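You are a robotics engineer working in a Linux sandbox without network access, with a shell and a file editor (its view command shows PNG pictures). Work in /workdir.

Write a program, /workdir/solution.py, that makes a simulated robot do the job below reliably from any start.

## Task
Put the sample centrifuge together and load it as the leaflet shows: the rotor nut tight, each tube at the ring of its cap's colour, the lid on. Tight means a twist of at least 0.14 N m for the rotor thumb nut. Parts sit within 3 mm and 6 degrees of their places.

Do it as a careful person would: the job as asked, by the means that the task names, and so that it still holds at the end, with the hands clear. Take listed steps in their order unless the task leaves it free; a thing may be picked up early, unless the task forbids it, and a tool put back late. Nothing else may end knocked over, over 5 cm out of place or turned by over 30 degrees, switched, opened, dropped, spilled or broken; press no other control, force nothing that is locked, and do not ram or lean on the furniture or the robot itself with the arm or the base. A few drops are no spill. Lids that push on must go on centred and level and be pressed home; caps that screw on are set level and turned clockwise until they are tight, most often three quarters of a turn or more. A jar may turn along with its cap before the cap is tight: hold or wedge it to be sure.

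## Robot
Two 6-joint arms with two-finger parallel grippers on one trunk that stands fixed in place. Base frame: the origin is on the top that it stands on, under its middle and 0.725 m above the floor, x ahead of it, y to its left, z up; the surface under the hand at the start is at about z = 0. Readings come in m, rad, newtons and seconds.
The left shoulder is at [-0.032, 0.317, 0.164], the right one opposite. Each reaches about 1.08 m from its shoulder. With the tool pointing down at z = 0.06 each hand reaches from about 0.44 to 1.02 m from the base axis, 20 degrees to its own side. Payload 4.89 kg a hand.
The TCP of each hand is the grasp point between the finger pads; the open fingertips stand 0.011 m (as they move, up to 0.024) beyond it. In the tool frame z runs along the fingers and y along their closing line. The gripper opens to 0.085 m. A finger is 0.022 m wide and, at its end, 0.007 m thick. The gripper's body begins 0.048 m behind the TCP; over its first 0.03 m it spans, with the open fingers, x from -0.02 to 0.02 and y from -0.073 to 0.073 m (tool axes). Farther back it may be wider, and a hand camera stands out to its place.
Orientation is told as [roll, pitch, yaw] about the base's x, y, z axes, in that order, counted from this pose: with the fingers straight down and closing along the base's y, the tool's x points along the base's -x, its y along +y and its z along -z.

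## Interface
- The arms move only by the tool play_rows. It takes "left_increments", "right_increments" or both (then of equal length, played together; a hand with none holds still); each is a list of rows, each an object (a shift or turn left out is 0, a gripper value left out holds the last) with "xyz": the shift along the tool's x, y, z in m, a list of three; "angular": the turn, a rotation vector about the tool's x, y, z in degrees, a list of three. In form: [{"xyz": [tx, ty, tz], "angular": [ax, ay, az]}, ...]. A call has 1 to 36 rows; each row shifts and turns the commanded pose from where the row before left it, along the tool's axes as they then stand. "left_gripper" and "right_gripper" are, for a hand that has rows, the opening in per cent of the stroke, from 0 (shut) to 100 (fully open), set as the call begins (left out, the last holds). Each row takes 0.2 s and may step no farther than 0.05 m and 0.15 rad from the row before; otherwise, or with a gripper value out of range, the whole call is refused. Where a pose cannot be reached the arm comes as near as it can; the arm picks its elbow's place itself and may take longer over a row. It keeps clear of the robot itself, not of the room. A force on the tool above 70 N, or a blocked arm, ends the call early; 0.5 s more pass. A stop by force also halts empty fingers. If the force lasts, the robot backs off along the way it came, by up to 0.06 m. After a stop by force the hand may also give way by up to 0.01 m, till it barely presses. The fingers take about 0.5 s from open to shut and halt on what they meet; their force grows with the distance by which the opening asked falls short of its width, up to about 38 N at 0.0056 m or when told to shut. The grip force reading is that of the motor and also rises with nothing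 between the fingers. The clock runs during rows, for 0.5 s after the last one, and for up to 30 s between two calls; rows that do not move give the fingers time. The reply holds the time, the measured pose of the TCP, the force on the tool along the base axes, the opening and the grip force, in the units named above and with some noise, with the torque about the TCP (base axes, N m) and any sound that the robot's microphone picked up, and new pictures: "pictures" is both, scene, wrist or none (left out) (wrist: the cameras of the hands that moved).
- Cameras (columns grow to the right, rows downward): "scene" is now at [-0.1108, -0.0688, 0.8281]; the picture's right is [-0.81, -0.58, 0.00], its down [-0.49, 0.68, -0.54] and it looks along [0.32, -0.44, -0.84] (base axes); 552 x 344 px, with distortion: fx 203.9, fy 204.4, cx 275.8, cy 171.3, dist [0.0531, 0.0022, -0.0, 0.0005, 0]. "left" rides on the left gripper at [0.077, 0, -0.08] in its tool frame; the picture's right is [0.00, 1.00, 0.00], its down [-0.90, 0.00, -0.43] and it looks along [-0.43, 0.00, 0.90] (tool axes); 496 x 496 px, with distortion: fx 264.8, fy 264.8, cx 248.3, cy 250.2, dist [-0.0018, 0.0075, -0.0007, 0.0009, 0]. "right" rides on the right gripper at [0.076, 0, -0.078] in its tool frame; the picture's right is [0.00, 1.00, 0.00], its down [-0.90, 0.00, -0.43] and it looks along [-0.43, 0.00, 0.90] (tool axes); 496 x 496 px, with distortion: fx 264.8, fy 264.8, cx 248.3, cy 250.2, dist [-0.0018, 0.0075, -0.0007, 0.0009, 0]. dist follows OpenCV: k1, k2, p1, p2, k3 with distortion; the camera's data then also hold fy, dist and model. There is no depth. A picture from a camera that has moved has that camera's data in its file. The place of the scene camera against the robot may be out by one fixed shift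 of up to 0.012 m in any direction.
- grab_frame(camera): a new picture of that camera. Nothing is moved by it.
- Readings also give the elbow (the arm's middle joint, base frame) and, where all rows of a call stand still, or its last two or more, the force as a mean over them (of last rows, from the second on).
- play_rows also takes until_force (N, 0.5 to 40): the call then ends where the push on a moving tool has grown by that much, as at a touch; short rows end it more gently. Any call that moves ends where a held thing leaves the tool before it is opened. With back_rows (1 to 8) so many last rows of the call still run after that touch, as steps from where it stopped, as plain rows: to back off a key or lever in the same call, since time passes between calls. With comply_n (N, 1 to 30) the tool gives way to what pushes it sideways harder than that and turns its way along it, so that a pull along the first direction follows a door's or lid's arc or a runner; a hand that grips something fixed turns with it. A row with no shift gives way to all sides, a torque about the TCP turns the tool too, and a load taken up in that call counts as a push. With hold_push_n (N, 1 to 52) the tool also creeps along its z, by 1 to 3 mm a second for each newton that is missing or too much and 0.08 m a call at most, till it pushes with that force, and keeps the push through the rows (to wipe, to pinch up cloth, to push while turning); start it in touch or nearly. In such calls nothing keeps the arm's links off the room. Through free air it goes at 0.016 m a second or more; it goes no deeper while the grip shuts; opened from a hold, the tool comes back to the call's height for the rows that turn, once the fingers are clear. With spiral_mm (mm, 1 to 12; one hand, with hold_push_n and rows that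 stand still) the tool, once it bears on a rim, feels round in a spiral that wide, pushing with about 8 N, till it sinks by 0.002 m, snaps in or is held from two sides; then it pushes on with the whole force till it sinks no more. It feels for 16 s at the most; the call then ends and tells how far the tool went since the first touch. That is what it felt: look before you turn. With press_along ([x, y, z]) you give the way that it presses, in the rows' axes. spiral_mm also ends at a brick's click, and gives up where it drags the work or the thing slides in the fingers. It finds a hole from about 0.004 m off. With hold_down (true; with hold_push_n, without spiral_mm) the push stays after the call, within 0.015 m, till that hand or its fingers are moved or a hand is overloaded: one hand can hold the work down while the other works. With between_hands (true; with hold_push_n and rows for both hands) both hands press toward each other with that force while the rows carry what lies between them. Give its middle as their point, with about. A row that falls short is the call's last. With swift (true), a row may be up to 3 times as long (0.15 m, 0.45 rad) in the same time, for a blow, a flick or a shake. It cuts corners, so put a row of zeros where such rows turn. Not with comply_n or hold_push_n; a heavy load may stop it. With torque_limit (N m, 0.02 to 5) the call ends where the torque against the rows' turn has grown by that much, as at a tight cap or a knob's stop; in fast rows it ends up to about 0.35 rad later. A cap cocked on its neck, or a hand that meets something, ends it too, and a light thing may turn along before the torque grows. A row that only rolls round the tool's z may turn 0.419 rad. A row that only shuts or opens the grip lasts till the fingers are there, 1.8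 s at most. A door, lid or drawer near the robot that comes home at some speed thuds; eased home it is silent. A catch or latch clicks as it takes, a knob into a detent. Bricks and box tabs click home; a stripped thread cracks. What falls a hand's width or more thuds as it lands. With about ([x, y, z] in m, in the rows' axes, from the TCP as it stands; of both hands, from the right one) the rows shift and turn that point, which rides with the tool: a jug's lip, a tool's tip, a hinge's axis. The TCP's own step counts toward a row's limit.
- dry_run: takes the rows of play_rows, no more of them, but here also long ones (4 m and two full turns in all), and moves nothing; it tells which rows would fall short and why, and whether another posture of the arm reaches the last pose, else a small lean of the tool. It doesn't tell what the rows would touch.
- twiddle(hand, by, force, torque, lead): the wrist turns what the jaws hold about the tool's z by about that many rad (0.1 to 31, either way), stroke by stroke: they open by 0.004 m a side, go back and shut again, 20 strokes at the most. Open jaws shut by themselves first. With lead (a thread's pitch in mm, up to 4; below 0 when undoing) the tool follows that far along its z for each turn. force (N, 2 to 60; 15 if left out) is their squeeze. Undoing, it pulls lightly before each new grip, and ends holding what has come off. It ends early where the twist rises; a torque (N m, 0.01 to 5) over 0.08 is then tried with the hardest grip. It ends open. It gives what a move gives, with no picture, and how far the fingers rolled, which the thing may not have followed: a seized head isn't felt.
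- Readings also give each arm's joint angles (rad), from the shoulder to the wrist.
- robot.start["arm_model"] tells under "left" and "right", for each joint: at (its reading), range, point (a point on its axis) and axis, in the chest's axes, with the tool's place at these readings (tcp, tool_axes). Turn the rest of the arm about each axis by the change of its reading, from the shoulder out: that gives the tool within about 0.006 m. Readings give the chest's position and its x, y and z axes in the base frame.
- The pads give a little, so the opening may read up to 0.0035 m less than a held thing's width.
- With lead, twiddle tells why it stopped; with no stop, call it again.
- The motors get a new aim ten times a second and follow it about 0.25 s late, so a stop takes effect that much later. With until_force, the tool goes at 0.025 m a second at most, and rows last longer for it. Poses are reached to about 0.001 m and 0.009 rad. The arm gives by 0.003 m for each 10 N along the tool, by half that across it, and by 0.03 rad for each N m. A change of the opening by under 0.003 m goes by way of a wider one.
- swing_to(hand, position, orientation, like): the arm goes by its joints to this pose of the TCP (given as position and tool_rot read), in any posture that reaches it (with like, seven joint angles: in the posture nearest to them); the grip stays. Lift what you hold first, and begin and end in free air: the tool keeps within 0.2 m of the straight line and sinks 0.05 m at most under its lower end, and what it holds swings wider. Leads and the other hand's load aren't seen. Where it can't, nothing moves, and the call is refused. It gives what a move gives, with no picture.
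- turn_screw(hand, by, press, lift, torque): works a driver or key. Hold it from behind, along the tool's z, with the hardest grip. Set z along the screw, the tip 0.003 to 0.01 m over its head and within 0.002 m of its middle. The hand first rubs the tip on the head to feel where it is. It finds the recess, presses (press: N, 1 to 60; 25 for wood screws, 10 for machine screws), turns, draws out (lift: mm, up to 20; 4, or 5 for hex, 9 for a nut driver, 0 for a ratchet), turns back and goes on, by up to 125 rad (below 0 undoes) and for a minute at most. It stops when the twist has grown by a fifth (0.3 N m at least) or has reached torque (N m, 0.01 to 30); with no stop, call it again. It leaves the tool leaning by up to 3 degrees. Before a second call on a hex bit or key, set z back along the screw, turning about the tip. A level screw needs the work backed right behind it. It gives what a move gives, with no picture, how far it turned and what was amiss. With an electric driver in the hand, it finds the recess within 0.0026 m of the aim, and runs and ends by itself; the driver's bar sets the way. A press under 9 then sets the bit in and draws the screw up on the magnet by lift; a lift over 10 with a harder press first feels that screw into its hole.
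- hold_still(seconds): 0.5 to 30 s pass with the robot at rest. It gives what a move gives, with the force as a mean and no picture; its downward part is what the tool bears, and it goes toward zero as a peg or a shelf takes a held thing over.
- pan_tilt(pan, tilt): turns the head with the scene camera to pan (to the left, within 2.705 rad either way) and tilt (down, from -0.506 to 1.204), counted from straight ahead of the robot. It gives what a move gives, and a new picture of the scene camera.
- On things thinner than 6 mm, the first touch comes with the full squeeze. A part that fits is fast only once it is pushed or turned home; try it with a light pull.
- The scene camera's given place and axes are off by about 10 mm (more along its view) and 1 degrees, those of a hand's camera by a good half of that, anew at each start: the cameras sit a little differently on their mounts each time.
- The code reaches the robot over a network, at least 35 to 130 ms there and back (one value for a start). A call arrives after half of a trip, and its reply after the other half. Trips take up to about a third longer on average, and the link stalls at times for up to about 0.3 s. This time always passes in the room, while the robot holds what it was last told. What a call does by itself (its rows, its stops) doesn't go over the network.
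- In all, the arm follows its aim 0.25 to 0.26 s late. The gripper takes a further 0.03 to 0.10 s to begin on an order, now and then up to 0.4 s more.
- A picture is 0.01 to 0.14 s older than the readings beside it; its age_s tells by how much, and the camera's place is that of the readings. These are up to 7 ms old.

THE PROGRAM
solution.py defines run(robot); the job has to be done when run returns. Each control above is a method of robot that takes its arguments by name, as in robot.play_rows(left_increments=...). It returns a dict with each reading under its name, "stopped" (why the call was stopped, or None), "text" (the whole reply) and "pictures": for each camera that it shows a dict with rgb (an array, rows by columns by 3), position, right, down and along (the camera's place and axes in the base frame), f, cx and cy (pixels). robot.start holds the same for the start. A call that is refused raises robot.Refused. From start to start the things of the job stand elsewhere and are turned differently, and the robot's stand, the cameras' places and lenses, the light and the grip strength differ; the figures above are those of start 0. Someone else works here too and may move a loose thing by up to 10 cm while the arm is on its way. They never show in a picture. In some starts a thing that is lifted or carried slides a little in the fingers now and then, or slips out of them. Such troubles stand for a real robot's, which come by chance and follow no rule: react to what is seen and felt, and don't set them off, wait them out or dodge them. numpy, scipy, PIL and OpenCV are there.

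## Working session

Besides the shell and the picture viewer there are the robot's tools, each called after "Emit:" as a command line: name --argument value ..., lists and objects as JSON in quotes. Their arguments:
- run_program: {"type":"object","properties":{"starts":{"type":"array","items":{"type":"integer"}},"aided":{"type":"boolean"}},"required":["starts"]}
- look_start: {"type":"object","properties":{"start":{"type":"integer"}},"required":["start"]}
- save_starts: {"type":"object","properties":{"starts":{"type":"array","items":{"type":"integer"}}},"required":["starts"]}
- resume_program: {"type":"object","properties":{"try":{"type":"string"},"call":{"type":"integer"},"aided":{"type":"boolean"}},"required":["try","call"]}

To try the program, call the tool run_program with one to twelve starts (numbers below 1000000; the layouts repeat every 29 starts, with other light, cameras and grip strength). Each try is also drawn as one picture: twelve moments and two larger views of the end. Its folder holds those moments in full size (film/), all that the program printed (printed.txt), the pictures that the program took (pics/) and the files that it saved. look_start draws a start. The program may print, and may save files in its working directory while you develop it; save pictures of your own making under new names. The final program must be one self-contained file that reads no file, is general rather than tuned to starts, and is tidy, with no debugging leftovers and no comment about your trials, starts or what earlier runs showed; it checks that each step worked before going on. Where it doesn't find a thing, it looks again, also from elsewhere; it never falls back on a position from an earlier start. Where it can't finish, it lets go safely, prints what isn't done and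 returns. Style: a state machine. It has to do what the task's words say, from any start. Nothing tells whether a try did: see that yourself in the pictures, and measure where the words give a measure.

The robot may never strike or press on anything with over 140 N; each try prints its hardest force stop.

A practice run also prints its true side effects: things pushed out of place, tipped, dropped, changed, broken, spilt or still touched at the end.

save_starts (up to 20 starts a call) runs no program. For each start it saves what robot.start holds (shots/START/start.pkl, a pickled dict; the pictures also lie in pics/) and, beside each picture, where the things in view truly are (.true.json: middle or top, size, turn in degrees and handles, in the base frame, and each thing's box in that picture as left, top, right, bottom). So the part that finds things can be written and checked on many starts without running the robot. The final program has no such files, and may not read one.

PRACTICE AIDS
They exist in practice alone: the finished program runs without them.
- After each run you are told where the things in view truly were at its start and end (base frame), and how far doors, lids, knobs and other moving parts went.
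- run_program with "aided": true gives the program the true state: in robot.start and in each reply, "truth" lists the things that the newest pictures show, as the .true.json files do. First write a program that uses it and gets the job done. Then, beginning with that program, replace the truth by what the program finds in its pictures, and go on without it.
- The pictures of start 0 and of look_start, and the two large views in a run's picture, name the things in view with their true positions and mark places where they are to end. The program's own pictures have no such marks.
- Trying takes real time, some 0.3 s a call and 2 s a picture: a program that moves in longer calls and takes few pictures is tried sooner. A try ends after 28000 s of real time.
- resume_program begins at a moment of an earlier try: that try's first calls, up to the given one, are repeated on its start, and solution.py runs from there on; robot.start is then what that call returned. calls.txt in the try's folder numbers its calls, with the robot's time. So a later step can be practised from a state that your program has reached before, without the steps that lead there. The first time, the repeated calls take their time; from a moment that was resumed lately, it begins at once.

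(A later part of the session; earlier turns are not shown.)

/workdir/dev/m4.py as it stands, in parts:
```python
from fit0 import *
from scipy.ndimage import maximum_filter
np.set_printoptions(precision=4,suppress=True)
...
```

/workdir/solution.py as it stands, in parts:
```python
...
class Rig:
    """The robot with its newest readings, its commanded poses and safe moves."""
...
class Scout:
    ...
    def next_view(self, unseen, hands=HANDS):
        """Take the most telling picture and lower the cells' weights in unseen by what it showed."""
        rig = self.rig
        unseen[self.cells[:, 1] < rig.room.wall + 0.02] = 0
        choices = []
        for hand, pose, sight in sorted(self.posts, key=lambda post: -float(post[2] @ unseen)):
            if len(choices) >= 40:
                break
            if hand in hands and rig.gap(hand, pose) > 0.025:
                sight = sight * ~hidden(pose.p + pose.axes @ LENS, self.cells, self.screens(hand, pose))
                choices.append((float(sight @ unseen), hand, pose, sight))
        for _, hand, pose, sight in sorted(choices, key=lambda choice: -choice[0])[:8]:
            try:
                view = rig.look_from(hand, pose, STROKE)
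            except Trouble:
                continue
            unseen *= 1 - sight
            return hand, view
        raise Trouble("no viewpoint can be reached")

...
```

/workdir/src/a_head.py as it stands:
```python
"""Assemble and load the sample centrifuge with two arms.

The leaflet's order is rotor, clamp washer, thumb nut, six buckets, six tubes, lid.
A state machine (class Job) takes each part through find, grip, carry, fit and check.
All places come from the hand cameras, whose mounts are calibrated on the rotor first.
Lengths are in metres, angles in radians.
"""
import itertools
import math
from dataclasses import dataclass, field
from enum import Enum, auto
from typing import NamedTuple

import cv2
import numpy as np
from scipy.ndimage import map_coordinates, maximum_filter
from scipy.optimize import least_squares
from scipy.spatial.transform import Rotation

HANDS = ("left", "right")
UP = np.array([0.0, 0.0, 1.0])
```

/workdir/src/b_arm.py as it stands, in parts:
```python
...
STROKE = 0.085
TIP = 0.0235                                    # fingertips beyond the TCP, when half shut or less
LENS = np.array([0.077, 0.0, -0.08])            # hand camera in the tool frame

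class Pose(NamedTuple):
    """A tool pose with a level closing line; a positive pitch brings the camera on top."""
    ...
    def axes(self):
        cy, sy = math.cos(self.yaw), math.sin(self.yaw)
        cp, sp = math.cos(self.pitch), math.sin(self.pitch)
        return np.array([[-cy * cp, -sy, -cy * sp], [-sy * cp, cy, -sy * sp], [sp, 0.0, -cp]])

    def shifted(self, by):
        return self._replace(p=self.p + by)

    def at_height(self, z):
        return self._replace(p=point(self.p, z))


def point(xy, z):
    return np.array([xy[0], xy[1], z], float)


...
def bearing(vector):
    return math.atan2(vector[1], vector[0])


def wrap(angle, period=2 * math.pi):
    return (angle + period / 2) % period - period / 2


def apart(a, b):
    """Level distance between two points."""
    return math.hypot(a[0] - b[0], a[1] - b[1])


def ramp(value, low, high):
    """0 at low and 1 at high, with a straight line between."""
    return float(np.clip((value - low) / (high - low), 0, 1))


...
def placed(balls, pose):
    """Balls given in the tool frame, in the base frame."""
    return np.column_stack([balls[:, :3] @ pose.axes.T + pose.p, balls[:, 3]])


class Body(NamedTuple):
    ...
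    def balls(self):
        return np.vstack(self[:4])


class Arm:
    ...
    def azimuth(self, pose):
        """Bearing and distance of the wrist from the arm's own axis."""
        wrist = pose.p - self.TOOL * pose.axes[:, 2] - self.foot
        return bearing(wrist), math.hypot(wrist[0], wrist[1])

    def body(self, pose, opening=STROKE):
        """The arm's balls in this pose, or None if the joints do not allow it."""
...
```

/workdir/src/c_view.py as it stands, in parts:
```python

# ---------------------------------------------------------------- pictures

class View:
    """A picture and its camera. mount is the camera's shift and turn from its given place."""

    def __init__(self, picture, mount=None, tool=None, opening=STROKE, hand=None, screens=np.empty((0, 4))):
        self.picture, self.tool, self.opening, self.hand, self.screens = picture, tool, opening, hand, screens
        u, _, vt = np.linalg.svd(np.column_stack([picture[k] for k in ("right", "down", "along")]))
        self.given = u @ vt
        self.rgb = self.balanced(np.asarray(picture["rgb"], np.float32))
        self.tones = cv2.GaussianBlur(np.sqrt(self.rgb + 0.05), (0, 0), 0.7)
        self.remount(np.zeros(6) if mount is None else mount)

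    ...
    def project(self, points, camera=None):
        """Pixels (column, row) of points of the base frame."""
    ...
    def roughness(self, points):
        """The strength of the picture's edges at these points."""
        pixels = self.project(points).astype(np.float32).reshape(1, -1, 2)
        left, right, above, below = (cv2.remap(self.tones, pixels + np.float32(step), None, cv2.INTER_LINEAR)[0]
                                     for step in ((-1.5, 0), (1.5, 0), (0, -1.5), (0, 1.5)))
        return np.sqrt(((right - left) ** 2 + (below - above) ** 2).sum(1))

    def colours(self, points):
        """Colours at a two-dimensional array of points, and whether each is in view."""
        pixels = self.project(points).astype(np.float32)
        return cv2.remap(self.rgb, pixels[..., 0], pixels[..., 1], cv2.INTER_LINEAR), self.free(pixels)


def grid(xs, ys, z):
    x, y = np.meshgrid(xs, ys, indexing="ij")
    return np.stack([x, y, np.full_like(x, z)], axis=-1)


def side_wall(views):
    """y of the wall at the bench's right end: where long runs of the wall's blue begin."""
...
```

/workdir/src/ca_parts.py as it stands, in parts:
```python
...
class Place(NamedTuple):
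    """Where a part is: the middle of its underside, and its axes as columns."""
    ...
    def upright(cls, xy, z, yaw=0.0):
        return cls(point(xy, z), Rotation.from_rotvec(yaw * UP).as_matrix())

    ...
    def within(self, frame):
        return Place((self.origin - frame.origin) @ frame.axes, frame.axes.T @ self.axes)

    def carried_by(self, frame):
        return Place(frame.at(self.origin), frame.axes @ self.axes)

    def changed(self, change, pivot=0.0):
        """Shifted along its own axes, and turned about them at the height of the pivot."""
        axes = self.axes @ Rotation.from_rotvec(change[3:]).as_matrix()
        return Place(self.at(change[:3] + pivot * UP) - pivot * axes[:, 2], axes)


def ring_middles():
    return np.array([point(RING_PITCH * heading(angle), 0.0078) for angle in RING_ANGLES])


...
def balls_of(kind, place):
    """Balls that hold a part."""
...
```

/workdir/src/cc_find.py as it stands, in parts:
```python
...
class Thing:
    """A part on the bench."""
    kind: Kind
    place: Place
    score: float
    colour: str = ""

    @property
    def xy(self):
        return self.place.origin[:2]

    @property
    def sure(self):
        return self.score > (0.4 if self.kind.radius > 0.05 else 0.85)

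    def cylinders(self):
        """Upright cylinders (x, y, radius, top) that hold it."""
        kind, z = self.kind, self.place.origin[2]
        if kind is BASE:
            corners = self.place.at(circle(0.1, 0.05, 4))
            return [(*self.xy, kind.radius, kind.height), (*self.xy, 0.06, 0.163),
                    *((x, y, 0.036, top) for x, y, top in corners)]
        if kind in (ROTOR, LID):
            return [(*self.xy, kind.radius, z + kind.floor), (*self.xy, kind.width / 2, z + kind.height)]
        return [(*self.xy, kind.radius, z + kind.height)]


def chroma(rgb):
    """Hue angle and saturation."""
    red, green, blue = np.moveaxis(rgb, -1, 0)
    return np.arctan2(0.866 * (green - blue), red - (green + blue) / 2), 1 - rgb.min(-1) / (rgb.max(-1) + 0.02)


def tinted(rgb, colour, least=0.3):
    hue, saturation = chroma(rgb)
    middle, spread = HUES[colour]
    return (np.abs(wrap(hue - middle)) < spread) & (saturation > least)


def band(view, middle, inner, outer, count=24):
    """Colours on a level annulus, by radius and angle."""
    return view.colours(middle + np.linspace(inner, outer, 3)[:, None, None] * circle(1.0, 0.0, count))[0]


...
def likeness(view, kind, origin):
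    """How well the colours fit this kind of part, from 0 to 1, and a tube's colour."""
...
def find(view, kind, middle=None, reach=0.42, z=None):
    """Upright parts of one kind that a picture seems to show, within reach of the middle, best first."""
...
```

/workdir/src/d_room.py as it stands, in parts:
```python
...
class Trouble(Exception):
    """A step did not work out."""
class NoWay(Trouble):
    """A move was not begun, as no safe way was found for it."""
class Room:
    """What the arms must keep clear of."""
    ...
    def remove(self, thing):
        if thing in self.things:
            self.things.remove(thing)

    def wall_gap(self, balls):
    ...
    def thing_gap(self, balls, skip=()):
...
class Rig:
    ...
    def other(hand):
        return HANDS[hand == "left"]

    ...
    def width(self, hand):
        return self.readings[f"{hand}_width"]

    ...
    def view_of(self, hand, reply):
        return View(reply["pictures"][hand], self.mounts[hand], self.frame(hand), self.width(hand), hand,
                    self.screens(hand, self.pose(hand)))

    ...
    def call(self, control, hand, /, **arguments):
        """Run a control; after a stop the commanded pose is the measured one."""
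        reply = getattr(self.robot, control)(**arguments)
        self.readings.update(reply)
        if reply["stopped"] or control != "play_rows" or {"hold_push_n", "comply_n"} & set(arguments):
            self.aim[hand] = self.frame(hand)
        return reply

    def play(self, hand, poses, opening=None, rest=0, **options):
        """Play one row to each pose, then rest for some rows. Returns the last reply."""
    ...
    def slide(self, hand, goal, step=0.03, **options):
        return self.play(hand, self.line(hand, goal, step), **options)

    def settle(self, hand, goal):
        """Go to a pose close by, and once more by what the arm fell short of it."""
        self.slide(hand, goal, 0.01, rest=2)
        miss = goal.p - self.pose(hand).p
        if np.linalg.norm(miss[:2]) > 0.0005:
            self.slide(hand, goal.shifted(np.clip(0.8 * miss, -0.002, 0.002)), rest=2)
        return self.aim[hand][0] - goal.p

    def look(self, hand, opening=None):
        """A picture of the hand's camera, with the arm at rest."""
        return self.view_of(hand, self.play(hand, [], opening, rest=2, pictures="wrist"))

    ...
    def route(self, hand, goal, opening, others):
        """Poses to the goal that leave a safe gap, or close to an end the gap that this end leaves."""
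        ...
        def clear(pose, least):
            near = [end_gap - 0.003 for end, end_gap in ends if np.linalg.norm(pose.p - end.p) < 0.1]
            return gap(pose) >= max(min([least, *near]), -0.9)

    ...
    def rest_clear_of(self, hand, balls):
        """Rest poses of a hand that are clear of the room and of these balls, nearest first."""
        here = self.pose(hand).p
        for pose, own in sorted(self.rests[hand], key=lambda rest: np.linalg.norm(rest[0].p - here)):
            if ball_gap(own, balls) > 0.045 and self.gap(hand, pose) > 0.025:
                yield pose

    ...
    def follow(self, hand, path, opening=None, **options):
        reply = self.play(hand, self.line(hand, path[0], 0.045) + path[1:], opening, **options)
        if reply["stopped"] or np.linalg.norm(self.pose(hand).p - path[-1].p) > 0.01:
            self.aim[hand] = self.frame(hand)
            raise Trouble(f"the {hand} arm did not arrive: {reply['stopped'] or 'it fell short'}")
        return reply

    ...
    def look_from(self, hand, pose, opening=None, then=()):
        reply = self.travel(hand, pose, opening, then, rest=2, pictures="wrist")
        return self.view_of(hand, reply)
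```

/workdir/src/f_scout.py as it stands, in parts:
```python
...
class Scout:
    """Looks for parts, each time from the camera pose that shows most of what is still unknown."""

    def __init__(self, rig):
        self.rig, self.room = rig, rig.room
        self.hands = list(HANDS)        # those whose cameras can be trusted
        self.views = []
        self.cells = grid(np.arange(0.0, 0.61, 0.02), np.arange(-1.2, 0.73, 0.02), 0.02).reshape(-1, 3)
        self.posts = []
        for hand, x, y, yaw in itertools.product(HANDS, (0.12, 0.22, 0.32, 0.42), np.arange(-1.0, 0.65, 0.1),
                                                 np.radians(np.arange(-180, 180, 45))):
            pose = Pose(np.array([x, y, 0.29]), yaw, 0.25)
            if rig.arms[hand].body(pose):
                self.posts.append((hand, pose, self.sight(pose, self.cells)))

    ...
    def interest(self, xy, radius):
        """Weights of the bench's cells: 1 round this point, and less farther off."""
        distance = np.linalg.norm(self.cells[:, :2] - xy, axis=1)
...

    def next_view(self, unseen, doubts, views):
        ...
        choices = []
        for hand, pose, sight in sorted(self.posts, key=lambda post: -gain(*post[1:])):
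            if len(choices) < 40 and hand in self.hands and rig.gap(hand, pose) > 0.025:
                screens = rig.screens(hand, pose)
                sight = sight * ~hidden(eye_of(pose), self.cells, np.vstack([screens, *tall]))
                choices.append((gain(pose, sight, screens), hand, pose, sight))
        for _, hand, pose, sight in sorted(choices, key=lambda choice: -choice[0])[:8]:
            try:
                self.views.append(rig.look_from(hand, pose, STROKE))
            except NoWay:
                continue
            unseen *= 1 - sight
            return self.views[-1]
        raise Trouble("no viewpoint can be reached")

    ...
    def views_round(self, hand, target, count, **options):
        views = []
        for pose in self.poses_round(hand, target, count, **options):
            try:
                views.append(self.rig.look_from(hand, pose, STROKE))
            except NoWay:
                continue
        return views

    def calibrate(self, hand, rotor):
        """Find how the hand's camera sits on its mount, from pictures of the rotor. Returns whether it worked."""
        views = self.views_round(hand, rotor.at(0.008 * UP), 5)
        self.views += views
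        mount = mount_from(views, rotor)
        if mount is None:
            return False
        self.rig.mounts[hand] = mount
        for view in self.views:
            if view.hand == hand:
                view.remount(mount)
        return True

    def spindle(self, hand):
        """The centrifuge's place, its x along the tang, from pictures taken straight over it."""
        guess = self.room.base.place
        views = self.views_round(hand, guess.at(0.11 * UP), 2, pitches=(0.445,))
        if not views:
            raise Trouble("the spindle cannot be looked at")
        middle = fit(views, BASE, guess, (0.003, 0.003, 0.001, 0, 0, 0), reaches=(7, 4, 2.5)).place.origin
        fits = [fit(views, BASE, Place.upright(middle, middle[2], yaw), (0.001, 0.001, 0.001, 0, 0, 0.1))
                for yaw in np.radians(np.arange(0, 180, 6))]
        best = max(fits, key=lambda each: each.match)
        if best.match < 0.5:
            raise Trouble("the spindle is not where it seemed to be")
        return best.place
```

```bash
cd /workdir; cat > src/g_plan.py <<'E'


# ---------------------------------------------------------------- planning grips

YAWS = np.radians(np.arange(-180, 180, 15))
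SLACK = 0.02            # how much wider than the part the fingers open
CARRY_Z = 0.19          # z of a carried part's underside over the centrifuge


class Plan(NamedTuple):
    """How to take a part. One that is not direct has to be set down and taken anew."""
    cost: float
    hand: str
    thing: Thing
    pose: Pose
    direct: bool


def grip_pose(thing, yaw, pitch):
    """The tool pose with the pads round the part's grip and their corners clear of what is under it."""
    kind = thing.kind
    across, _, along = Pose(UP, yaw, pitch).axes.T
    tip = thing.place.at(kind.hold * UP) + kind.bite * along
    lean = abs(across[2])
    too_low = max(0.0, thing.place.origin[2] + kind.floor + 0.002 - (tip[2] - PAD * lean))
    aside = min(0.007, too_low / lean) if lean > 0.1 else 0.0
    tip += math.copysign(aside, pitch) * across + (too_low - aside * lean) / along[2] * along
    return Pose(tip - TIP * along, yaw, pitch)


def backed_off(pose):
    """The pose from which the hand looks at a part before it goes straight in."""
    along = pose.axes[:, 2]
    return pose.shifted(-max(0.06, (pose.p[2] + TIP * along[2] - 0.075) / along[2]) * along)


def lifted(pose, kind):
    return pose.shifted((0.115 if kind is TUBE else 0.07) * UP)


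def held_as(thing, pose):
    """The part's place in the frame of a tool that has shut on it."""
    place = thing.place if thing.kind is ROTOR else Place.upright(thing.xy, thing.place.origin[2], pose.yaw)
    held = place.within(Place(pose.p, pose.axes))
    return held._replace(origin=held.origin - (0, held.at(thing.kind.hold * UP)[1], 0))


def put_pose(held, origin, yaw):
    """The tool pose that has the held part upright at this point."""
    up = held.axes[:, 2]
    pose = Pose(origin, yaw, math.atan2(up[0], -up[2]))
    return pose.shifted(-pose.axes @ held.origin)


def seat_yaws(kind, held, seat):
    """Tool yaws for a seat, the best first: the slot on the tang, or the fingers along the circle of rings."""
    if kind is ROTOR:
        return seat.yaw - bearing(put_pose(held, UP, 0.0).axes @ held.axes[:, 0]) + np.array([0, math.pi])
    if kind in (BUCKET, TUBE):
        return seat.yaw + np.add.outer((0, math.pi), (0, -0.35, 0.35)).ravel()
    return YAWS


class Planner:
    """Chooses the hand and the poses for taking a part and for putting it down."""
    PITCHES = ((0.0,), (0.17, -0.17, 0.35, -0.35), (0.52, -0.52, 0.65, -0.65, 0.78, -0.78, 0.9))

    def __init__(self, scout):
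        self.scout, self.rig, self.room = scout, scout.rig, scout.room

    def strain(self, hand, pose, gap):
        """The cost of a pose that leaves this gap."""
        arm = self.rig.arms[hand]
        return (2 * ramp(gap, 0.03, 0.0) + 0.1 * abs(arm.body(pose).roll) + (5 if pose.pitch > 0 else 7) * abs(pose.pitch)
                + ramp(arm.azimuth(pose)[1], 0.65, 0.9))

    def grips(self, hand, thing, pitches, yaws=YAWS):
        """Feasible grip poses, each with its cost."""
        kind = thing.kind
        opening = kind.width + SLACK
        for pitch, yaw in itertools.product(pitches, yaws):
            pose = grip_pose(thing, yaw, pitch)
            gap = self.rig.gap(hand, pose, opening, NO_BALLS, [thing], low=True)
            if gap >= Rig.SAFE:
                load = balls_of(kind, held_as(thing, pose))
                gap = min(gap, self.rig.gap(hand, backed_off(pose), opening, NO_BALLS, [thing], low=True),
                          self.rig.gap(hand, lifted(pose, kind), kind.width, load, [thing], low=True))
            if gap >= Rig.SAFE:
                pads = pose.p + TIP * pose.axes[:, 2] + np.outer((1, -1), (opening / 2 + 0.004) * pose.axes[:, 1])
                cluttered = ramp(self.scout.clearance(pads).min(), 0.012, 0.0) if pads[0, 2] < 0.03 else 0.0
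                yield self.strain(hand, pose, gap) + 2 * cluttered, pose

    def puts(self, hand, kind, held, origin, yaws, height):
        """Feasible poses that put a held part at a point, coming down from this height, each with its cost."""
        load = balls_of(kind, held)
        for yaw in yaws:
            pose = put_pose(held, origin, yaw)
            seated = [self.room.base] if origin[2] > 0.03 else []
            gap = self.rig.gap(hand, pose, kind.width + SLACK, load, seated, low=True)
            if gap >= Rig.SAFE:
                over = pose.shifted((height - origin[2]) * UP)
                gap = min(gap, self.rig.gap(hand, over, kind.width + SLACK, load, seated, low=True))
            if gap >= Rig.SAFE:
                yield self.strain(hand, pose, gap), pose

    def fits(self, hand, kind, held, seat):
        """Feasible poses that put a held part on its seat, each with its cost."""
        for cost, pose in self.puts(hand, kind, held, seat.origin, seat_yaws(kind, held, seat), CARRY_Z):
            yield cost + (kind in (BUCKET, TUBE)) * 0.4 * abs(wrap(pose.yaw - seat.yaw)), pose

    def plans(self, thing, seat, pitches):
        """For each hand its cheapest grip, and its cheapest one that also serves at the seat."""
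        for hand in self.scout.hands:
            grips = sorted(self.grips(hand, thing, pitches), key=lambda grip: grip[0])
            hopeless = set()
            for cost, pose in grips:
                if abs(pose.pitch) < 0.4 and pose.pitch not in hopeless:
                    fits = [each for each, _ in self.fits(hand, thing.kind, held_as(thing, pose), seat)]
                    if fits:
                        yield Plan(cost + min(fits), hand, thing, pose, True)
                        break
                    if thing.kind is not ROTOR:
                        hopeless.add(pose.pitch)
            if grips and thing.kind is not TUBE:
                yield Plan(grips[0][0] + 7, hand, thing, grips[0][1], False)

    def best(self, things, seat):
        """The cheapest plan for one of these things; the hand leans only as far as it has to."""
        plans = []
        for pitches in self.PITCHES:
            plans += [plan._replace(cost=plan.cost + 3 * (not thing.sure) + 2 * thing.misses)
                      for thing in things for plan in self.plans(thing, seat, pitches)]
            if any(plan.cost < 4 for plan in plans):
                break
        if not plans:
            raise Trouble(f"no grip was found for the {things[0].kind.name}")
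        return min(plans, key=lambda plan: plan.cost)

    def set_downs(self, hand, kind, held, seat):
        """Poses that put a held part on bare bench, where an upright hand can take it to its seat."""
        room, here = self.room, self.rig.pose(hand).p
        spots = self.scout.cells * (1, 1, 0)
        spare = self.scout.clearance(spots) - kind.radius
        costs = (np.linalg.norm(spots - here, axis=1) + np.linalg.norm(spots - seat.origin, axis=1)
                 - 10 * np.minimum(spare, 0.04))
        for index in np.argsort(costs):
            spot = spots[index]
            ball = np.array([[*spot, kind.radius]])
            if spare[index] < 0.012 or room.thing_gap(ball) < 0.025 or room.wall_gap(ball) < 0.0:
                continue
            for _, pose in sorted(self.puts(hand, kind, held, spot, YAWS[::2], 0.08), key=lambda put: put[0])[:1]:
                thing = Thing(kind, held.carried_by(Place(pose.p, pose.axes)), 1.0)
                if any(plan.direct and plan.cost < 4 for plan in self.plans(thing, seat, (0.0,))):
                    yield pose
E
cat > src/h_job.py <<'E'


# ---------------------------------------------------------------- the job

class State(Enum):
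    LOCATE = auto()
    CALIBRATE = auto()
    MEASURE = auto()
    SURVEY = auto()
    CHOOSE = auto()
    SEARCH = auto()
    APPROACH = auto()
    GRIP = auto()
    SET_DOWN = auto()
    CARRY = auto()
    FIT = auto()
    TIGHTEN = auto()
    CHECK = auto()
    RECOVER = auto()
    FINISH = auto()
    END = auto()


class Step(NamedTuple):
    kind: Kind
    ring: int = 0

    def __str__(self):
        return f"{self.kind.name} {self.ring + 1}" if self.kind.count > 1 else self.kind.name


class Job:
    """The state machine. Each state is a method that returns the next state or raises Trouble."""
    PATIENCE = 8        # how often a state may come up within one step
    TWIST = 0.3         # N m for the nut, which needs 0.14

    def __init__(self, robot):
        self.room = Room()
        self.rig = Rig(robot, self.room)
        self.scout = Scout(self.rig)
        self.planner = Planner(self.scout)
        self.steps = [Step(kind, ring) for kind in KINDS[1:] for ring in range(kind.count)]
        self.visits = Counter()
        self.unseen = None
        self.calibrated = []
        self.rotor = None           # the rotor's place on the spindle
        self.ring_colours = []
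        self.plan = None
        self.hand = None
        self.held = None            # the held part's place in the tool frame
        self.goal = None
        self.lost_at = None
        self.failed = None          # the state in which the last trouble came up

    def run(self):
        state = State.LOCATE
        while state is not State.END:
            self.visits[state] += 1
            if self.visits[state] > self.PATIENCE:
                state = State.FINISH
            try:
                state = getattr(self, state.name.lower())()
            except (Trouble, self.rig.robot.Refused) as trouble:
                print(f"{state.name.lower()}: {trouble}")
                self.failed, state = state, State.END if state is State.FINISH else State.RECOVER
        print("Not done: " + ", ".join(map(str, self.steps)) if self.steps else "Done: the centrifuge is loaded and shut.")

    @property
    def kind(self):
        return self.steps[0].kind

    @property
    def colour(self):
        return self.ring_colours[self.steps[0].ring] if self.kind is TUBE else ""

    def seat(self):
        """Where the present step's part belongs."""
        kind, ring = self.steps[0]
        if kind is ROTOR:
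            return Place.upright(self.room.base.xy, kind.sits, self.room.base.place.yaw)
        if kind in (BUCKET, TUBE):
            return Place.upright(self.rotor.at(ring_middles()[ring]), kind.sits, self.rotor.yaw + RING_ANGLES[ring])
        return Place.upright(self.rotor.origin, kind.sits)

    def on_bench(self, thing):
        room = self.room
        return apart(thing.xy, room.base.xy) > 0.09 and thing.xy[0] < room.back - 0.1 and thing.xy[1] > room.wall

    def holds(self):
        return abs(self.rig.width(self.hand) - self.kind.width) < 0.005

    def take_up(self, held):
        self.held = held
        self.rig.loads[self.hand] = NO_BALLS if held is None else balls_of(self.kind, held)

    def let_go(self, slack=SLACK):
        self.rig.play(self.hand, [], self.kind.width + slack, rest=3)
        self.take_up(None)

    # getting to know the bench

    def locate(self):
        """Find the rotor and the centrifuge roughly, with the cameras as they are given."""
        room, scout, start = self.room, self.scout, self.rig.robot.start
        if self.unseen is None:
            walls = side_wall([self.rig.view_of("right", start)]), side_wall([View(start["pictures"]["scene"])])
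            room.wall = walls[0] or (walls[1] or room.wall) + 0.03
        self.unseen = np.where(scout.cells[:, 1] < room.wall + 1.1, 1.0, 0.1)
        found = {thing.kind: thing for thing in scout.search({BASE: 1, ROTOR: 1}, self.unseen, 10)}
        if len(found) < 2:
            raise Trouble("the centrifuge and its rotor were not both found")
        room.base, room.things = found[BASE], [found[ROTOR]]
        room.clutter, room.back = 0.11, room.base.xy[0] + 0.38
        return State.CALIBRATE

    def calibrate(self):
        """Calibrate both hand cameras; after three rounds one has to do."""
        for hand in HANDS:
            if hand not in self.calibrated and self.scout.calibrate(hand, self.room.things[0].place):
                self.calibrated.append(hand)
        if len(self.calibrated) < (2 if self.visits[State.CALIBRATE] < 3 else 1):
            raise Trouble("the pictures of the rotor do not agree")
        self.scout.hands = self.calibrated
        return State.MEASURE

    def measure(self):
        """Measure the spindle and the turn of its tang."""
        room, scout = self.room, self.scout
        fresh = self.visits[State.MEASURE] > 1 or self.plan is not None
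        found = scout.search({BASE: 1}, scout.interest(room.base.xy, 0.15), 5, [] if fresh else scout.views)
        if not found:
            raise Trouble("the centrifuge was not found")
        room.base = found[0]
        room.base.place = scout.spindle()
        room.back = room.base.xy[0] + 0.39
        room.wall = side_wall([view for view in scout.views if view.hand in scout.hands]) or room.base.xy[1] - 0.545
        self.rig.stops = None
        return State.CHOOSE if self.plan else State.SURVEY

    def survey(self):
        """Map all the parts, as things to take and as things to keep clear of."""
        room, scout = self.room, self.scout
        unseen = np.maximum(self.unseen, 0.15) * scout.interest(room.base.xy, 0.56)
        found = scout.search({kind: kind.count for kind in KINDS[1:]}, unseen, 12, scout.views, self.on_bench)
        room.things = []
        for thing in found:
            room.add(thing)
        room.clutter = 0.045
        self.visits.clear()
        return State.CHOOSE

    # taking a part

    def candidates(self):
        return [thing for thing in self.room.things if (thing.kind, thing.colour) == (self.kind, self.colour)]

    def choose(self):
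        if not self.candidates():
            return State.SEARCH
        self.plan = self.planner.best(self.candidates(), self.seat())
        self.hand = self.plan.hand
        return State.APPROACH

    def search(self):
        """Look for a missing part: round where it was last, then all over the bench."""
        room, scout = self.room, self.scout
        near = self.lost_at is not None and self.visits[State.SEARCH] % 2
        unseen = scout.interest(self.lost_at, 0.13) if near else scout.interest(room.base.xy, 0.6)

        def accept(thing):
            return thing.colour == self.colour and self.on_bench(thing)

        for thing in scout.search({self.kind: 1}, unseen, 4 if near else 10, accept=accept):
            room.add(thing)
        return State.CHOOSE

    def approach(self):
        """Look at the part from just before it. The hand goes in only if the part is where the plan has it."""
        _, hand, thing, pose, _ = self.plan
        thing.misses += 0.5
        view = self.rig.look_from(hand, backed_off(pose), thing.kind.width + SLACK, [pose, lifted(pose, thing.kind)])
        self.scout.note(view)
        place, self.lost_at = self.scout.spot(view, thing), thing.xy
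        self.room.remove(thing)
        if place is None:
            return State.SEARCH
        moved, thing.place, thing.score = apart(place.origin, thing.xy), place, max(thing.score, 1.0)
        self.room.add(thing)
        feasible = moved < 0.006 and list(self.planner.grips(hand, thing, [pose.pitch], [pose.yaw]))
        if not feasible:
            thing.misses -= 0.5
            return State.CHOOSE
        self.goal = feasible[0][1]
        return State.GRIP

    def grip(self):
        rig, hand, thing = self.rig, self.hand, self.plan.thing
        if rig.slide(hand, self.goal, 0.005, until_force=5, rest=2)["stopped"]:
            rig.slide(hand, backed_off(self.goal))
            raise Trouble(f"the fingers met something on their way to the {thing.kind.name}")
        before = rig.pose(hand)
        rig.play(hand, [], 0.0, rest=4)
        if not self.holds():
            self.let_go()
            rig.slide(hand, backed_off(self.goal))
            raise Trouble(f"the {thing.kind.name} was not between the fingers")
        self.room.remove(thing)
        self.take_up(held_as(thing, before._replace(p=rig.pose(hand).p)))
        if rig.slide(hand, lifted(self.goal, thing.kind), 0.015, rest=1)["stopped"] or not self.holds():
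            raise Trouble(f"the {thing.kind.name} did not come up")
        self.visits[State.CARRY] = self.visits[State.FIT] = 0
        return State.CARRY if self.plan.direct else State.SET_DOWN

    def look_at_load(self, poses, height):
        """Take the held part to this height over the first reachable of these poses, and measure how it sits."""
        for pose in poses:
            over = pose.shifted((height - self.held.carried_by(Place(pose.p, pose.axes)).origin[2]) * UP)
            try:
                view = self.rig.look_from(self.hand, over, then=[pose])
            except NoWay:
                continue
            if not self.holds():
                raise Trouble(f"the {self.kind.name} is no longer in the fingers")
            self.take_up(in_hand(view, self.kind, self.held))
            return pose, view
        raise NoWay(f"no way was found to put the {self.kind.name} down")

    def lower(self, pose, force):
        """Lower the hand till it touches or is just under this pose. Returns how far above the pose it is."""
        reply = self.rig.slide(self.hand, pose.shifted(-0.001 * UP), 0.003, until_force=force, rest=1)
        if not self.holds():
            raise Trouble(f"the {self.kind.name} is no longer in the fingers: {reply['stopped']}")
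        return self.rig.pose(self.hand).p[2] - pose.p[2]

    def set_down(self):
        """Stand the held part on the bench, to take it anew with a grip that serves at its seat."""
        rig, hand, kind = self.rig, self.hand, self.kind
        poses = self.planner.set_downs(hand, kind, self.held, self.seat())
        skipped = self.visits[State.SET_DOWN] - 1
        spot = self.held
        pose, _ = self.look_at_load(itertools.islice(poses, 3 * skipped, 3 * skipped + 8), 0.08)
        pose = put_pose(self.held, spot.carried_by(Place(pose.p, pose.axes)).origin, pose.yaw)
        rig.slide(hand, pose.shifted(0.05 * UP), 0.015)
        if self.lower(pose.shifted(-0.002 * UP), 3) > 0.008:
            raise Trouble("something lies where the part was to stand")
        place = self.held.carried_by(rig.frame(hand))
        self.let_go()
        self.room.add(Thing(kind, Place.upright(place.origin, 0.0, place.yaw), 1.0))
        rig.slide(hand, backed_off(rig.pose(hand)), 0.015)
        return State.CHOOSE

    # fitting a part

    def carry(self):
        """Bring the part over its seat, and measure both in one picture."""
        kind = self.kind
        fits = sorted(self.planner.fits(self.hand, kind, self.held, self.seat()), key=lambda each: each[0])
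        if kind is not TUBE and (not fits or self.visits[State.CARRY] > 3):
            return State.SET_DOWN
        retries = (self.visits[State.CARRY] - 1) % max(len(fits), 1)
        pose, view = self.look_at_load([pose for _, pose in fits[retries:] + fits[:retries]], CARRY_Z)
        if kind not in (ROTOR, LID):
            self.find_rotor(view)
        seat = self.seat()
        yaws = seat_yaws(kind, self.held, seat) if kind is ROTOR else [pose.yaw]
        self.goal = put_pose(self.held, seat.origin, min(yaws, key=lambda yaw: abs(wrap(yaw - pose.yaw))))
        if self.rig.gap(self.hand, self.goal, kind.width, skip=[self.room.base], low=True) < 0.002:
            raise Trouble(f"the {kind.name} sits too far askew in the fingers")
        return State.FIT

    def find_rotor(self, view):
        """Measure the mounted rotor anew."""
        seen = fit([view], ROTOR, self.rotor, (0.002, 0.002, 0, 0, 0, 0.03))
        if seen.match < 0.4:
            raise Trouble("the rotor does not show where it was")
        self.rotor = seen.place

    def fit(self):
        """Lower the part onto its seat, feeling for the hole or the tang where it catches."""
        rig, hand, kind = self.rig, self.hand, self.kind
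        pad_corner = self.goal.p[2] - TIP * math.cos(self.goal.pitch) - PAD * abs(math.sin(self.goal.pitch))
        early = max(0.0, ROTOR_TOP + 0.0025 - pad_corner) if kind is BUCKET else 0.0
        over = self.goal.shifted((kind.enters - kind.sits + 0.01) * UP)
        rig.slide(hand, over.at_height(rig.pose(hand).p[2]), 0.01)
        goal = self.goal.shifted(rig.settle(hand, over) * (1, 1, 0) + early * UP)
        short = self.lower(goal, 7)
        if short > 0.003 and kind is not LID:
            push = {"press_along": (-UP @ goal.axes).tolist(), "hold_push_n": 9}
            if kind is not ROTOR or short > 0.03:
                rig.play(hand, [], rest=5, spiral_mm=3, **push)
                short = self.lower(rig.pose(hand).at_height(goal.p[2]), 7)
            if kind is ROTOR and 0.003 < short < 0.03:
                short = self.wiggle(goal)
        if short > (0.004 if kind is not BUCKET else 0.006):
            raise Trouble(f"the {kind.name} stays {1000 * short:.0f} mm above its seat")
        if kind is LID:
            rig.play(hand, [], rest=6, hold_push_n=10, press_along=(-UP @ goal.axes).tolist())
            rig.slide(hand, rig.pose(hand).at_height(goal.p[2] + short))
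        if kind is ROTOR:
            self.rotor = Place.upright(self.room.base.xy, kind.sits, self.held.carried_by(rig.frame(hand)).yaw)
        self.let_go(0.012)
        rig.slide(hand, rig.pose(hand).shifted(0.06 * UP), 0.015)
        return State.TIGHTEN if kind is NUT else State.CHECK

    def wiggle(self, goal):
        """Turn the rotor to and fro on the tang till the slot takes it. Returns how far above its seat it is."""
        rig, hand = self.rig, self.hand
        middle = self.held.carried_by(rig.frame(hand)).origin
        for turn in (0.04, -0.04, 0.08, -0.08, 0.14, -0.14):
            rig.slide(hand, put_pose(self.held, middle + 0.003 * UP, goal.yaw + turn), 0.003, rest=1)
            short = self.lower(rig.pose(hand).at_height(goal.p[2]), 7)
            if short < 0.003:
                break
        return short

    def tighten(self):
        """Spin the nut down with the wrist till it takes the twist."""
        rig = self.rig
        middle = point(self.rotor.origin, NUT_TIGHT + 0.0075 + TIP)
        turns = []
        for hand in self.scout.hands:
            gaps = [rig.gap(hand, Pose(middle, yaw), 0.05, skip=[self.room.base], low=True) for yaw in YAWS]
            turns += [(self.planner.strain(hand, Pose(middle, yaw), gap) + np.mean(np.less(gaps, 0)) * 3, hand, yaw)
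                      for yaw, gap in zip(YAWS, gaps) if gap > Rig.SAFE]
        if not turns:
            raise Trouble("no hand reaches the nut")
        _, self.hand, yaw = min(turns)
        pose = Pose(middle, yaw)
        self.find_rotor(rig.look_from(self.hand, pose.shifted(0.07 * UP), NUT.width + SLACK, [pose]))
        pose = Pose(point(self.rotor.origin, middle[2]), yaw)
        rig.settle(self.hand, pose.shifted(0.035 * UP))
        for _ in range(4):
            if rig.slide(self.hand, rig.pose(self.hand)._replace(p=pose.p, pitch=0.0), 0.005, until_force=6)["stopped"]:
                raise Trouble("the fingers met something beside the nut")
            reply = rig.call("twiddle", self.hand, hand=self.hand, by=25, force=15, torque=self.TWIST, lead=1.25)
            if "twist" in (reply["stopped"] or ""):
                rig.slide(self.hand, rig.pose(self.hand).shifted(0.06 * UP), 0.015)
                return State.CHECK
        raise Trouble("the nut turns without getting tight")

    def check(self):
        """See in a picture that the part is home."""
        kind, seat = self.kind, self.seat()
        views = self.scout.views_over(self.hand, seat.at(kind.height * UP), self.visits[State.CHECK] > 1)
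        if kind is ROTOR:
            home = self.check_rotor(views[0])
        else:
            self.find_rotor(views[0]) if kind is not LID else None
            seat = self.seat()
            home = is_home(views, kind, Place.upright(seat.origin, NUT_TIGHT) if kind is NUT else seat, self.colour)
        if not home:
            raise Trouble(f"the {kind.name} does not show in its place")
        if kind is LID:
            self.room.add(Thing(LID, seat, 1.0))
        self.steps.pop(0)
        self.visits.clear()
        self.lost_at = None
        return State.CHOOSE if self.steps else State.FINISH

    def check_rotor(self, view):
        """Whether the rotor sits level and low on the spindle. Reads the colours of its rings."""
        for thing in find(view, ROTOR, self.room.base.xy, 0.01, ROTOR.sits)[:1]:
            seen = fit([view], ROTOR, thing.place, (0.002, 0.002, 0.004, 0.03, 0.03, 0.05))
            if seen.match > 0.6 and abs(seen.place.origin[2] - ROTOR.sits) < 0.003:
                self.rotor = Place.upright(seen.place.origin, ROTOR.sits, seen.place.yaw)
                rims = [band(view, self.rotor.at(middle), 0.0145, 0.0165) for middle in ring_middles()]
                shares = [[tinted(rim, colour).mean() for colour in COLOURS] for rim in rims]
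                self.ring_colours = [COLOURS[index] for index in linear_sum_assignment(
                    np.repeat(shares, 2, axis=1), maximize=True)[1] // 2]
                return True
        return False

    # trouble and the end

    def rise(self):
        """Lift the working hand straight up, clear of what it was at."""
        rig, hand = self.rig, self.hand
        pose = rig.pose(hand)
        lowest = min([pose.p[2] - TIP, *(placed(rig.loads[hand], pose)[:, 2] - 0.01)])
        for rise in np.arange(CARRY_Z - lowest, 0.0, -0.02):
            if rig.gap(hand, pose.shifted(rise * UP), rig.width(hand)) > 0:
                rig.slide(hand, pose.shifted(rise * UP), 0.015, rest=1)
                break

    def recover(self):
        """Get clear, see what the fingers hold, and take up the step again from there."""
        self.visits[State.RECOVER] -= 1
        if self.failed in (State.LOCATE, State.CALIBRATE):
            return State.LOCATE
        if self.failed in (State.MEASURE, State.SURVEY) or self.hand is None:
            return self.failed
        if self.failed is State.RECOVER:
            return State.FINISH
        dropped = self.held is not None and not self.holds()
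        if dropped:
            self.lost_at = self.rig.pose(self.hand).p[:2]
            self.let_go()
        self.rise()
        if self.held is not None:
            return State.SET_DOWN if self.failed is State.SET_DOWN else State.CARRY
        if self.failed is State.TIGHTEN:
            return State.TIGHTEN
        if self.failed is State.CHECK and self.visits[State.CHECK] % 2:
            return State.CHECK
        return State.SEARCH if dropped or self.failed is State.CHECK else State.CHOOSE

    def finish(self):
        """Put down what is still held, and take both hands clear."""
        rig = self.rig
        if self.held is not None:
            self.visits[State.SET_DOWN] = 1
            self.set_down()
        for hand in HANDS:
            if rig.pose(hand).p[2] < 0.33:
                for pose in itertools.islice(rig.rest_clear_of(hand, rig.balls(rig.other(hand))), 5):
                    path = rig.route(hand, pose, rig.width(hand), rig.balls(rig.other(hand)))
                    if path:
                        rig.follow(hand, path)
                        break
        return State.END


def run(robot):
    Job(robot).run()
E
python3 - <<'E'
import re
def sub(f,a,b,n=1):
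    s=open(f).read(); assert a in s,(f,a); open(f,'w').write(s.replace(a,b) if n==0 else s.replace(a,b,n))
sub('src/a_head.py','import math\nfrom dataclasses import dataclass, field','import math\nfrom collections import Counter\nfrom dataclasses import dataclass')
sub('src/a_head.py','import map_coordinates, maximum_filter','import maximum_filter')
sub('src/a_head.py','import least_squares','import least_squares, linear_sum_assignment')
sub('src/a_head.py','UP = np.array([0.0, 0.0, 1.0])\n','UP = np.array([0.0, 0.0, 1.0])\nNO_BALLS = np.empty((0, 4))\n')
for f in ('c_view','d_room','f_scout'): sub(f'src/{f}.py','np.empty((0, 4))','NO_BALLS',0)
sub('src/b_arm.py','LENS = np','PAD = 0.011                                     # half the width of a finger\nLENS = np')
sub('src/cc_find.py','    colour: str = ""\n','    colour: str = ""\n    misses: float = 0.0         # how often a hand went for it in vain\n')
sub('src/f_scout.py','''        self.views = []
''','''        self.views = []
        self.bare = np.zeros((len(self.XS), len(self.YS)), np.float32)
        self.unnoted = []
''')
sub('src/f_scout.py','''what is still unknown."""
''','''what is still unknown."""
    XS, YS = np.arange(-0.06, 0.66, 0.003), np.arange(-1.2, 0.75, 0.003)
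''')
sub('src/f_scout.py','''                self.views.append(rig.look_from(hand, pose, STROKE))
            except NoWay:
                continue
            unseen *= 1 - sight
            return self.views[-1]
''','''                view = rig.look_from(hand, pose, STROKE)
            except NoWay:
                continue
            unseen *= 1 - sight
            return self.note(view)
''')
sub('src/f_scout.py','''                views.append(self.rig.look_from(hand, pose, STROKE))
''','''                views.append(self.note(self.rig.look_from(hand, pose, STROKE)))
''')
sub('src/f_scout.py','''        self.views += views
''','')
s=open('src/f_scout.py').read()
i=s.index('    def spindle(self, hand):')
s=s[:i]+'''    def views_over(self, hand, target, afresh):
        """Pictures of something on the centrifuge: from where the hand is, or afresh from other sides."""
        views = self.views_round(hand, target, 2, pitches=(0.3, 0.0)) if afresh else []
        return views or [self.rig.look(hand, STROKE)]

    def spindle(self):
        """The centrifuge's place, its x along the tang, from pictures taken straight over it."""
        guess = self.room.base.place
        for hand in sorted(self.hands, key=lambda hand: abs(apart(self.rig.arms[hand].foot, guess.origin) - 0.55)):
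            views = self.views_round(hand, guess.at(0.11 * UP), 2, pitches=(0.445,))
            if not views:
                continue
            middle = fit(views, BASE, guess, (0.003, 0.003, 0.001, 0, 0, 0), reaches=(7, 4, 2.5)).place.origin
            fits = [fit(views, BASE, Place.upright(middle, middle[2], yaw), (0.001, 0.001, 0.001, 0, 0, 0.1))
                    for yaw in np.radians(np.arange(0, 180, 6))]
            best = max(fits, key=lambda each: each.match)
            if best.match > 0.5:
                return best.place
        raise Trouble("the spindle is not where it seemed to be")

    def spot(self, view, thing):
        """Where a close picture shows this thing: at its mapped place, or else at one near it that is not mapped."""
        kind = thing.kind
        others = [other for other in self.room.things if other is not thing]
        finds = [each for each in find(view, kind, thing.xy, 0.13) if each.colour == thing.colour
                 and all(apart(each.xy, other.xy) > 0.8 * other.kind.radius for other in others)]
        for each in sorted(finds, key=lambda each: apart(each.xy, thing.xy) > 0.012):
            seen = fit([view], kind, each.place, (0.002, 0.002, 0, 0, 0, 0.05 * (kind is ROTOR)))
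            stayed = apart(each.xy, thing.xy) <= 0.012
            if seen.match > 0.4 if stayed else seen.match > 0.6 and each.score > 0.45:
                return seen.place
        return None

    def note(self, view):
        self.views.append(view)
        self.unnoted.append(view)
        return view

    def clearance(self, points):
        """How far round each point the bench is plain and grey, in the picture that shows most of it so."""
        cells = grid(self.XS, self.YS, 0.0)
        while self.unnoted:
            view = self.unnoted.pop()
            if view.hand in self.hands:
                rgb, seen = view.colours(cells)
                plain = seen & (view.roughness(cells) < 0.09) & (chroma(rgb)[1] < 0.3) & (rgb.mean(-1) > 0.25)
                plain &= np.linalg.norm(cells - view.eye, axis=2) < 0.6
                self.bare = np.maximum(self.bare, 0.003 * cv2.distanceTransform(
                    np.pad(plain, 1).astype(np.uint8), cv2.DIST_L2, 5)[1:-1, 1:-1])
        rows, columns = (np.searchsorted(axis[:-1], values) for axis, values in zip((self.XS, self.YS), points.T))
        return self.bare[rows, columns]
'''
open('src/f_scout.py','w').write(s)
sub('src/c_view.py','''        """The strength of the picture's edges at these points."""
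        pixels = self.project(points).astype(np.float32).reshape(1, -1, 2)
        left, right, above, below = (cv2.remap(self.tones, pixels + np.float32(step), None, cv2.INTER_LINEAR)[0]
                                     for step in ((-1.5, 0), (1.5, 0), (0, -1.5), (0, 1.5)))
        return np.sqrt(((right - left) ** 2 + (below - above) ** 2).sum(1))''','''        """The strength of the picture's edges at a two-dimensional array of points."""
        pixels = self.project(points).astype(np.float32)
        left, right, above, below = (cv2.remap(self.tones, pixels + np.float32(step), None, cv2.INTER_LINEAR)
                                     for step in ((-1.5, 0), (1.5, 0), (0, -1.5), (0, 1.5)))
        return np.sqrt(((right - left) ** 2 + (below - above) ** 2).sum(-1))''')
open('src/cc_find.py','a').write('''

def in_hand(view, kind, held):
    """How a held part sits in the tool frame: as it was taken, unless a slid place fits the picture much better."""
    frame = Place(*view.tool)
    was = held.carried_by(frame)
    if kind is ROTOR:
        tight, loose = (0.002, 0.002, 0.002, 0.03, 0.03, 0.05), (0.004, 0.004, 0.004, 0.15, 0.15, 0.15)
    else:
        tight, loose = (0.0005, 0.0007, 0.0005, 0.005, 0.015, 0), (0.003, 0.0007, 0.003, 0.01, 0.15, 0)
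    best = fit([view], kind, was, tight, reaches=(3, 2, 1.5))
    if best.match < 0.85:
        closing = frame.axes[:, 1] @ was.axes
        across = np.cross(closing, UP)
        slid = max((fit([view], kind, was.changed(np.array([*(out * across - down * UP), *(tilt * closing)]), kind.hold), loose)
                    for out, down, tilt in itertools.product((0, -0.003, 0.003), (0, 0.003, 0.007), (0, -0.12, 0.12, -0.3, 0.3))),
                   key=lambda each: each.match)
        if slid.match > max(best.match + 0.2, 0.55):
            best = slid
    return best.place.within(frame)


def is_home(views, kind, seat, colour):
    """Whether the pictures show a part on this seat, and a tube with a cap of this colour."""
    seen = fit(views, kind, seat, (0.0015, 0.0015, 0.002, 0, 0, 0), reaches=(5, 2.5, 1.5))
    if kind in (WASHER, NUT, TUBE):
        like, tint = max(likeness(view, kind, seen.place.origin) for view in views)
        if like < 0.3 or tint != colour:
            return False
    off = seen.place.origin - seat.origin
    return seen.match > 0.5 and math.hypot(off[0], off[1]) < 0.004 and abs(off[2]) < 0.003
''')
E
df -h /workdir | tail -1; cat runs/018_start2/calls.txt | head -5; ls runs/018_start2/pics | head -5
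```

```text
/dev/vda        252G  2.0G   80G   3% /
1 3.0 s play_rows
2 5.2 s play_rows
3 6.7 s play_rows
4 10.3 s play_rows
5 11.2 s play_rows
065_right.json
065_right.png
072_right.json
072_right.png
074_right.json
```

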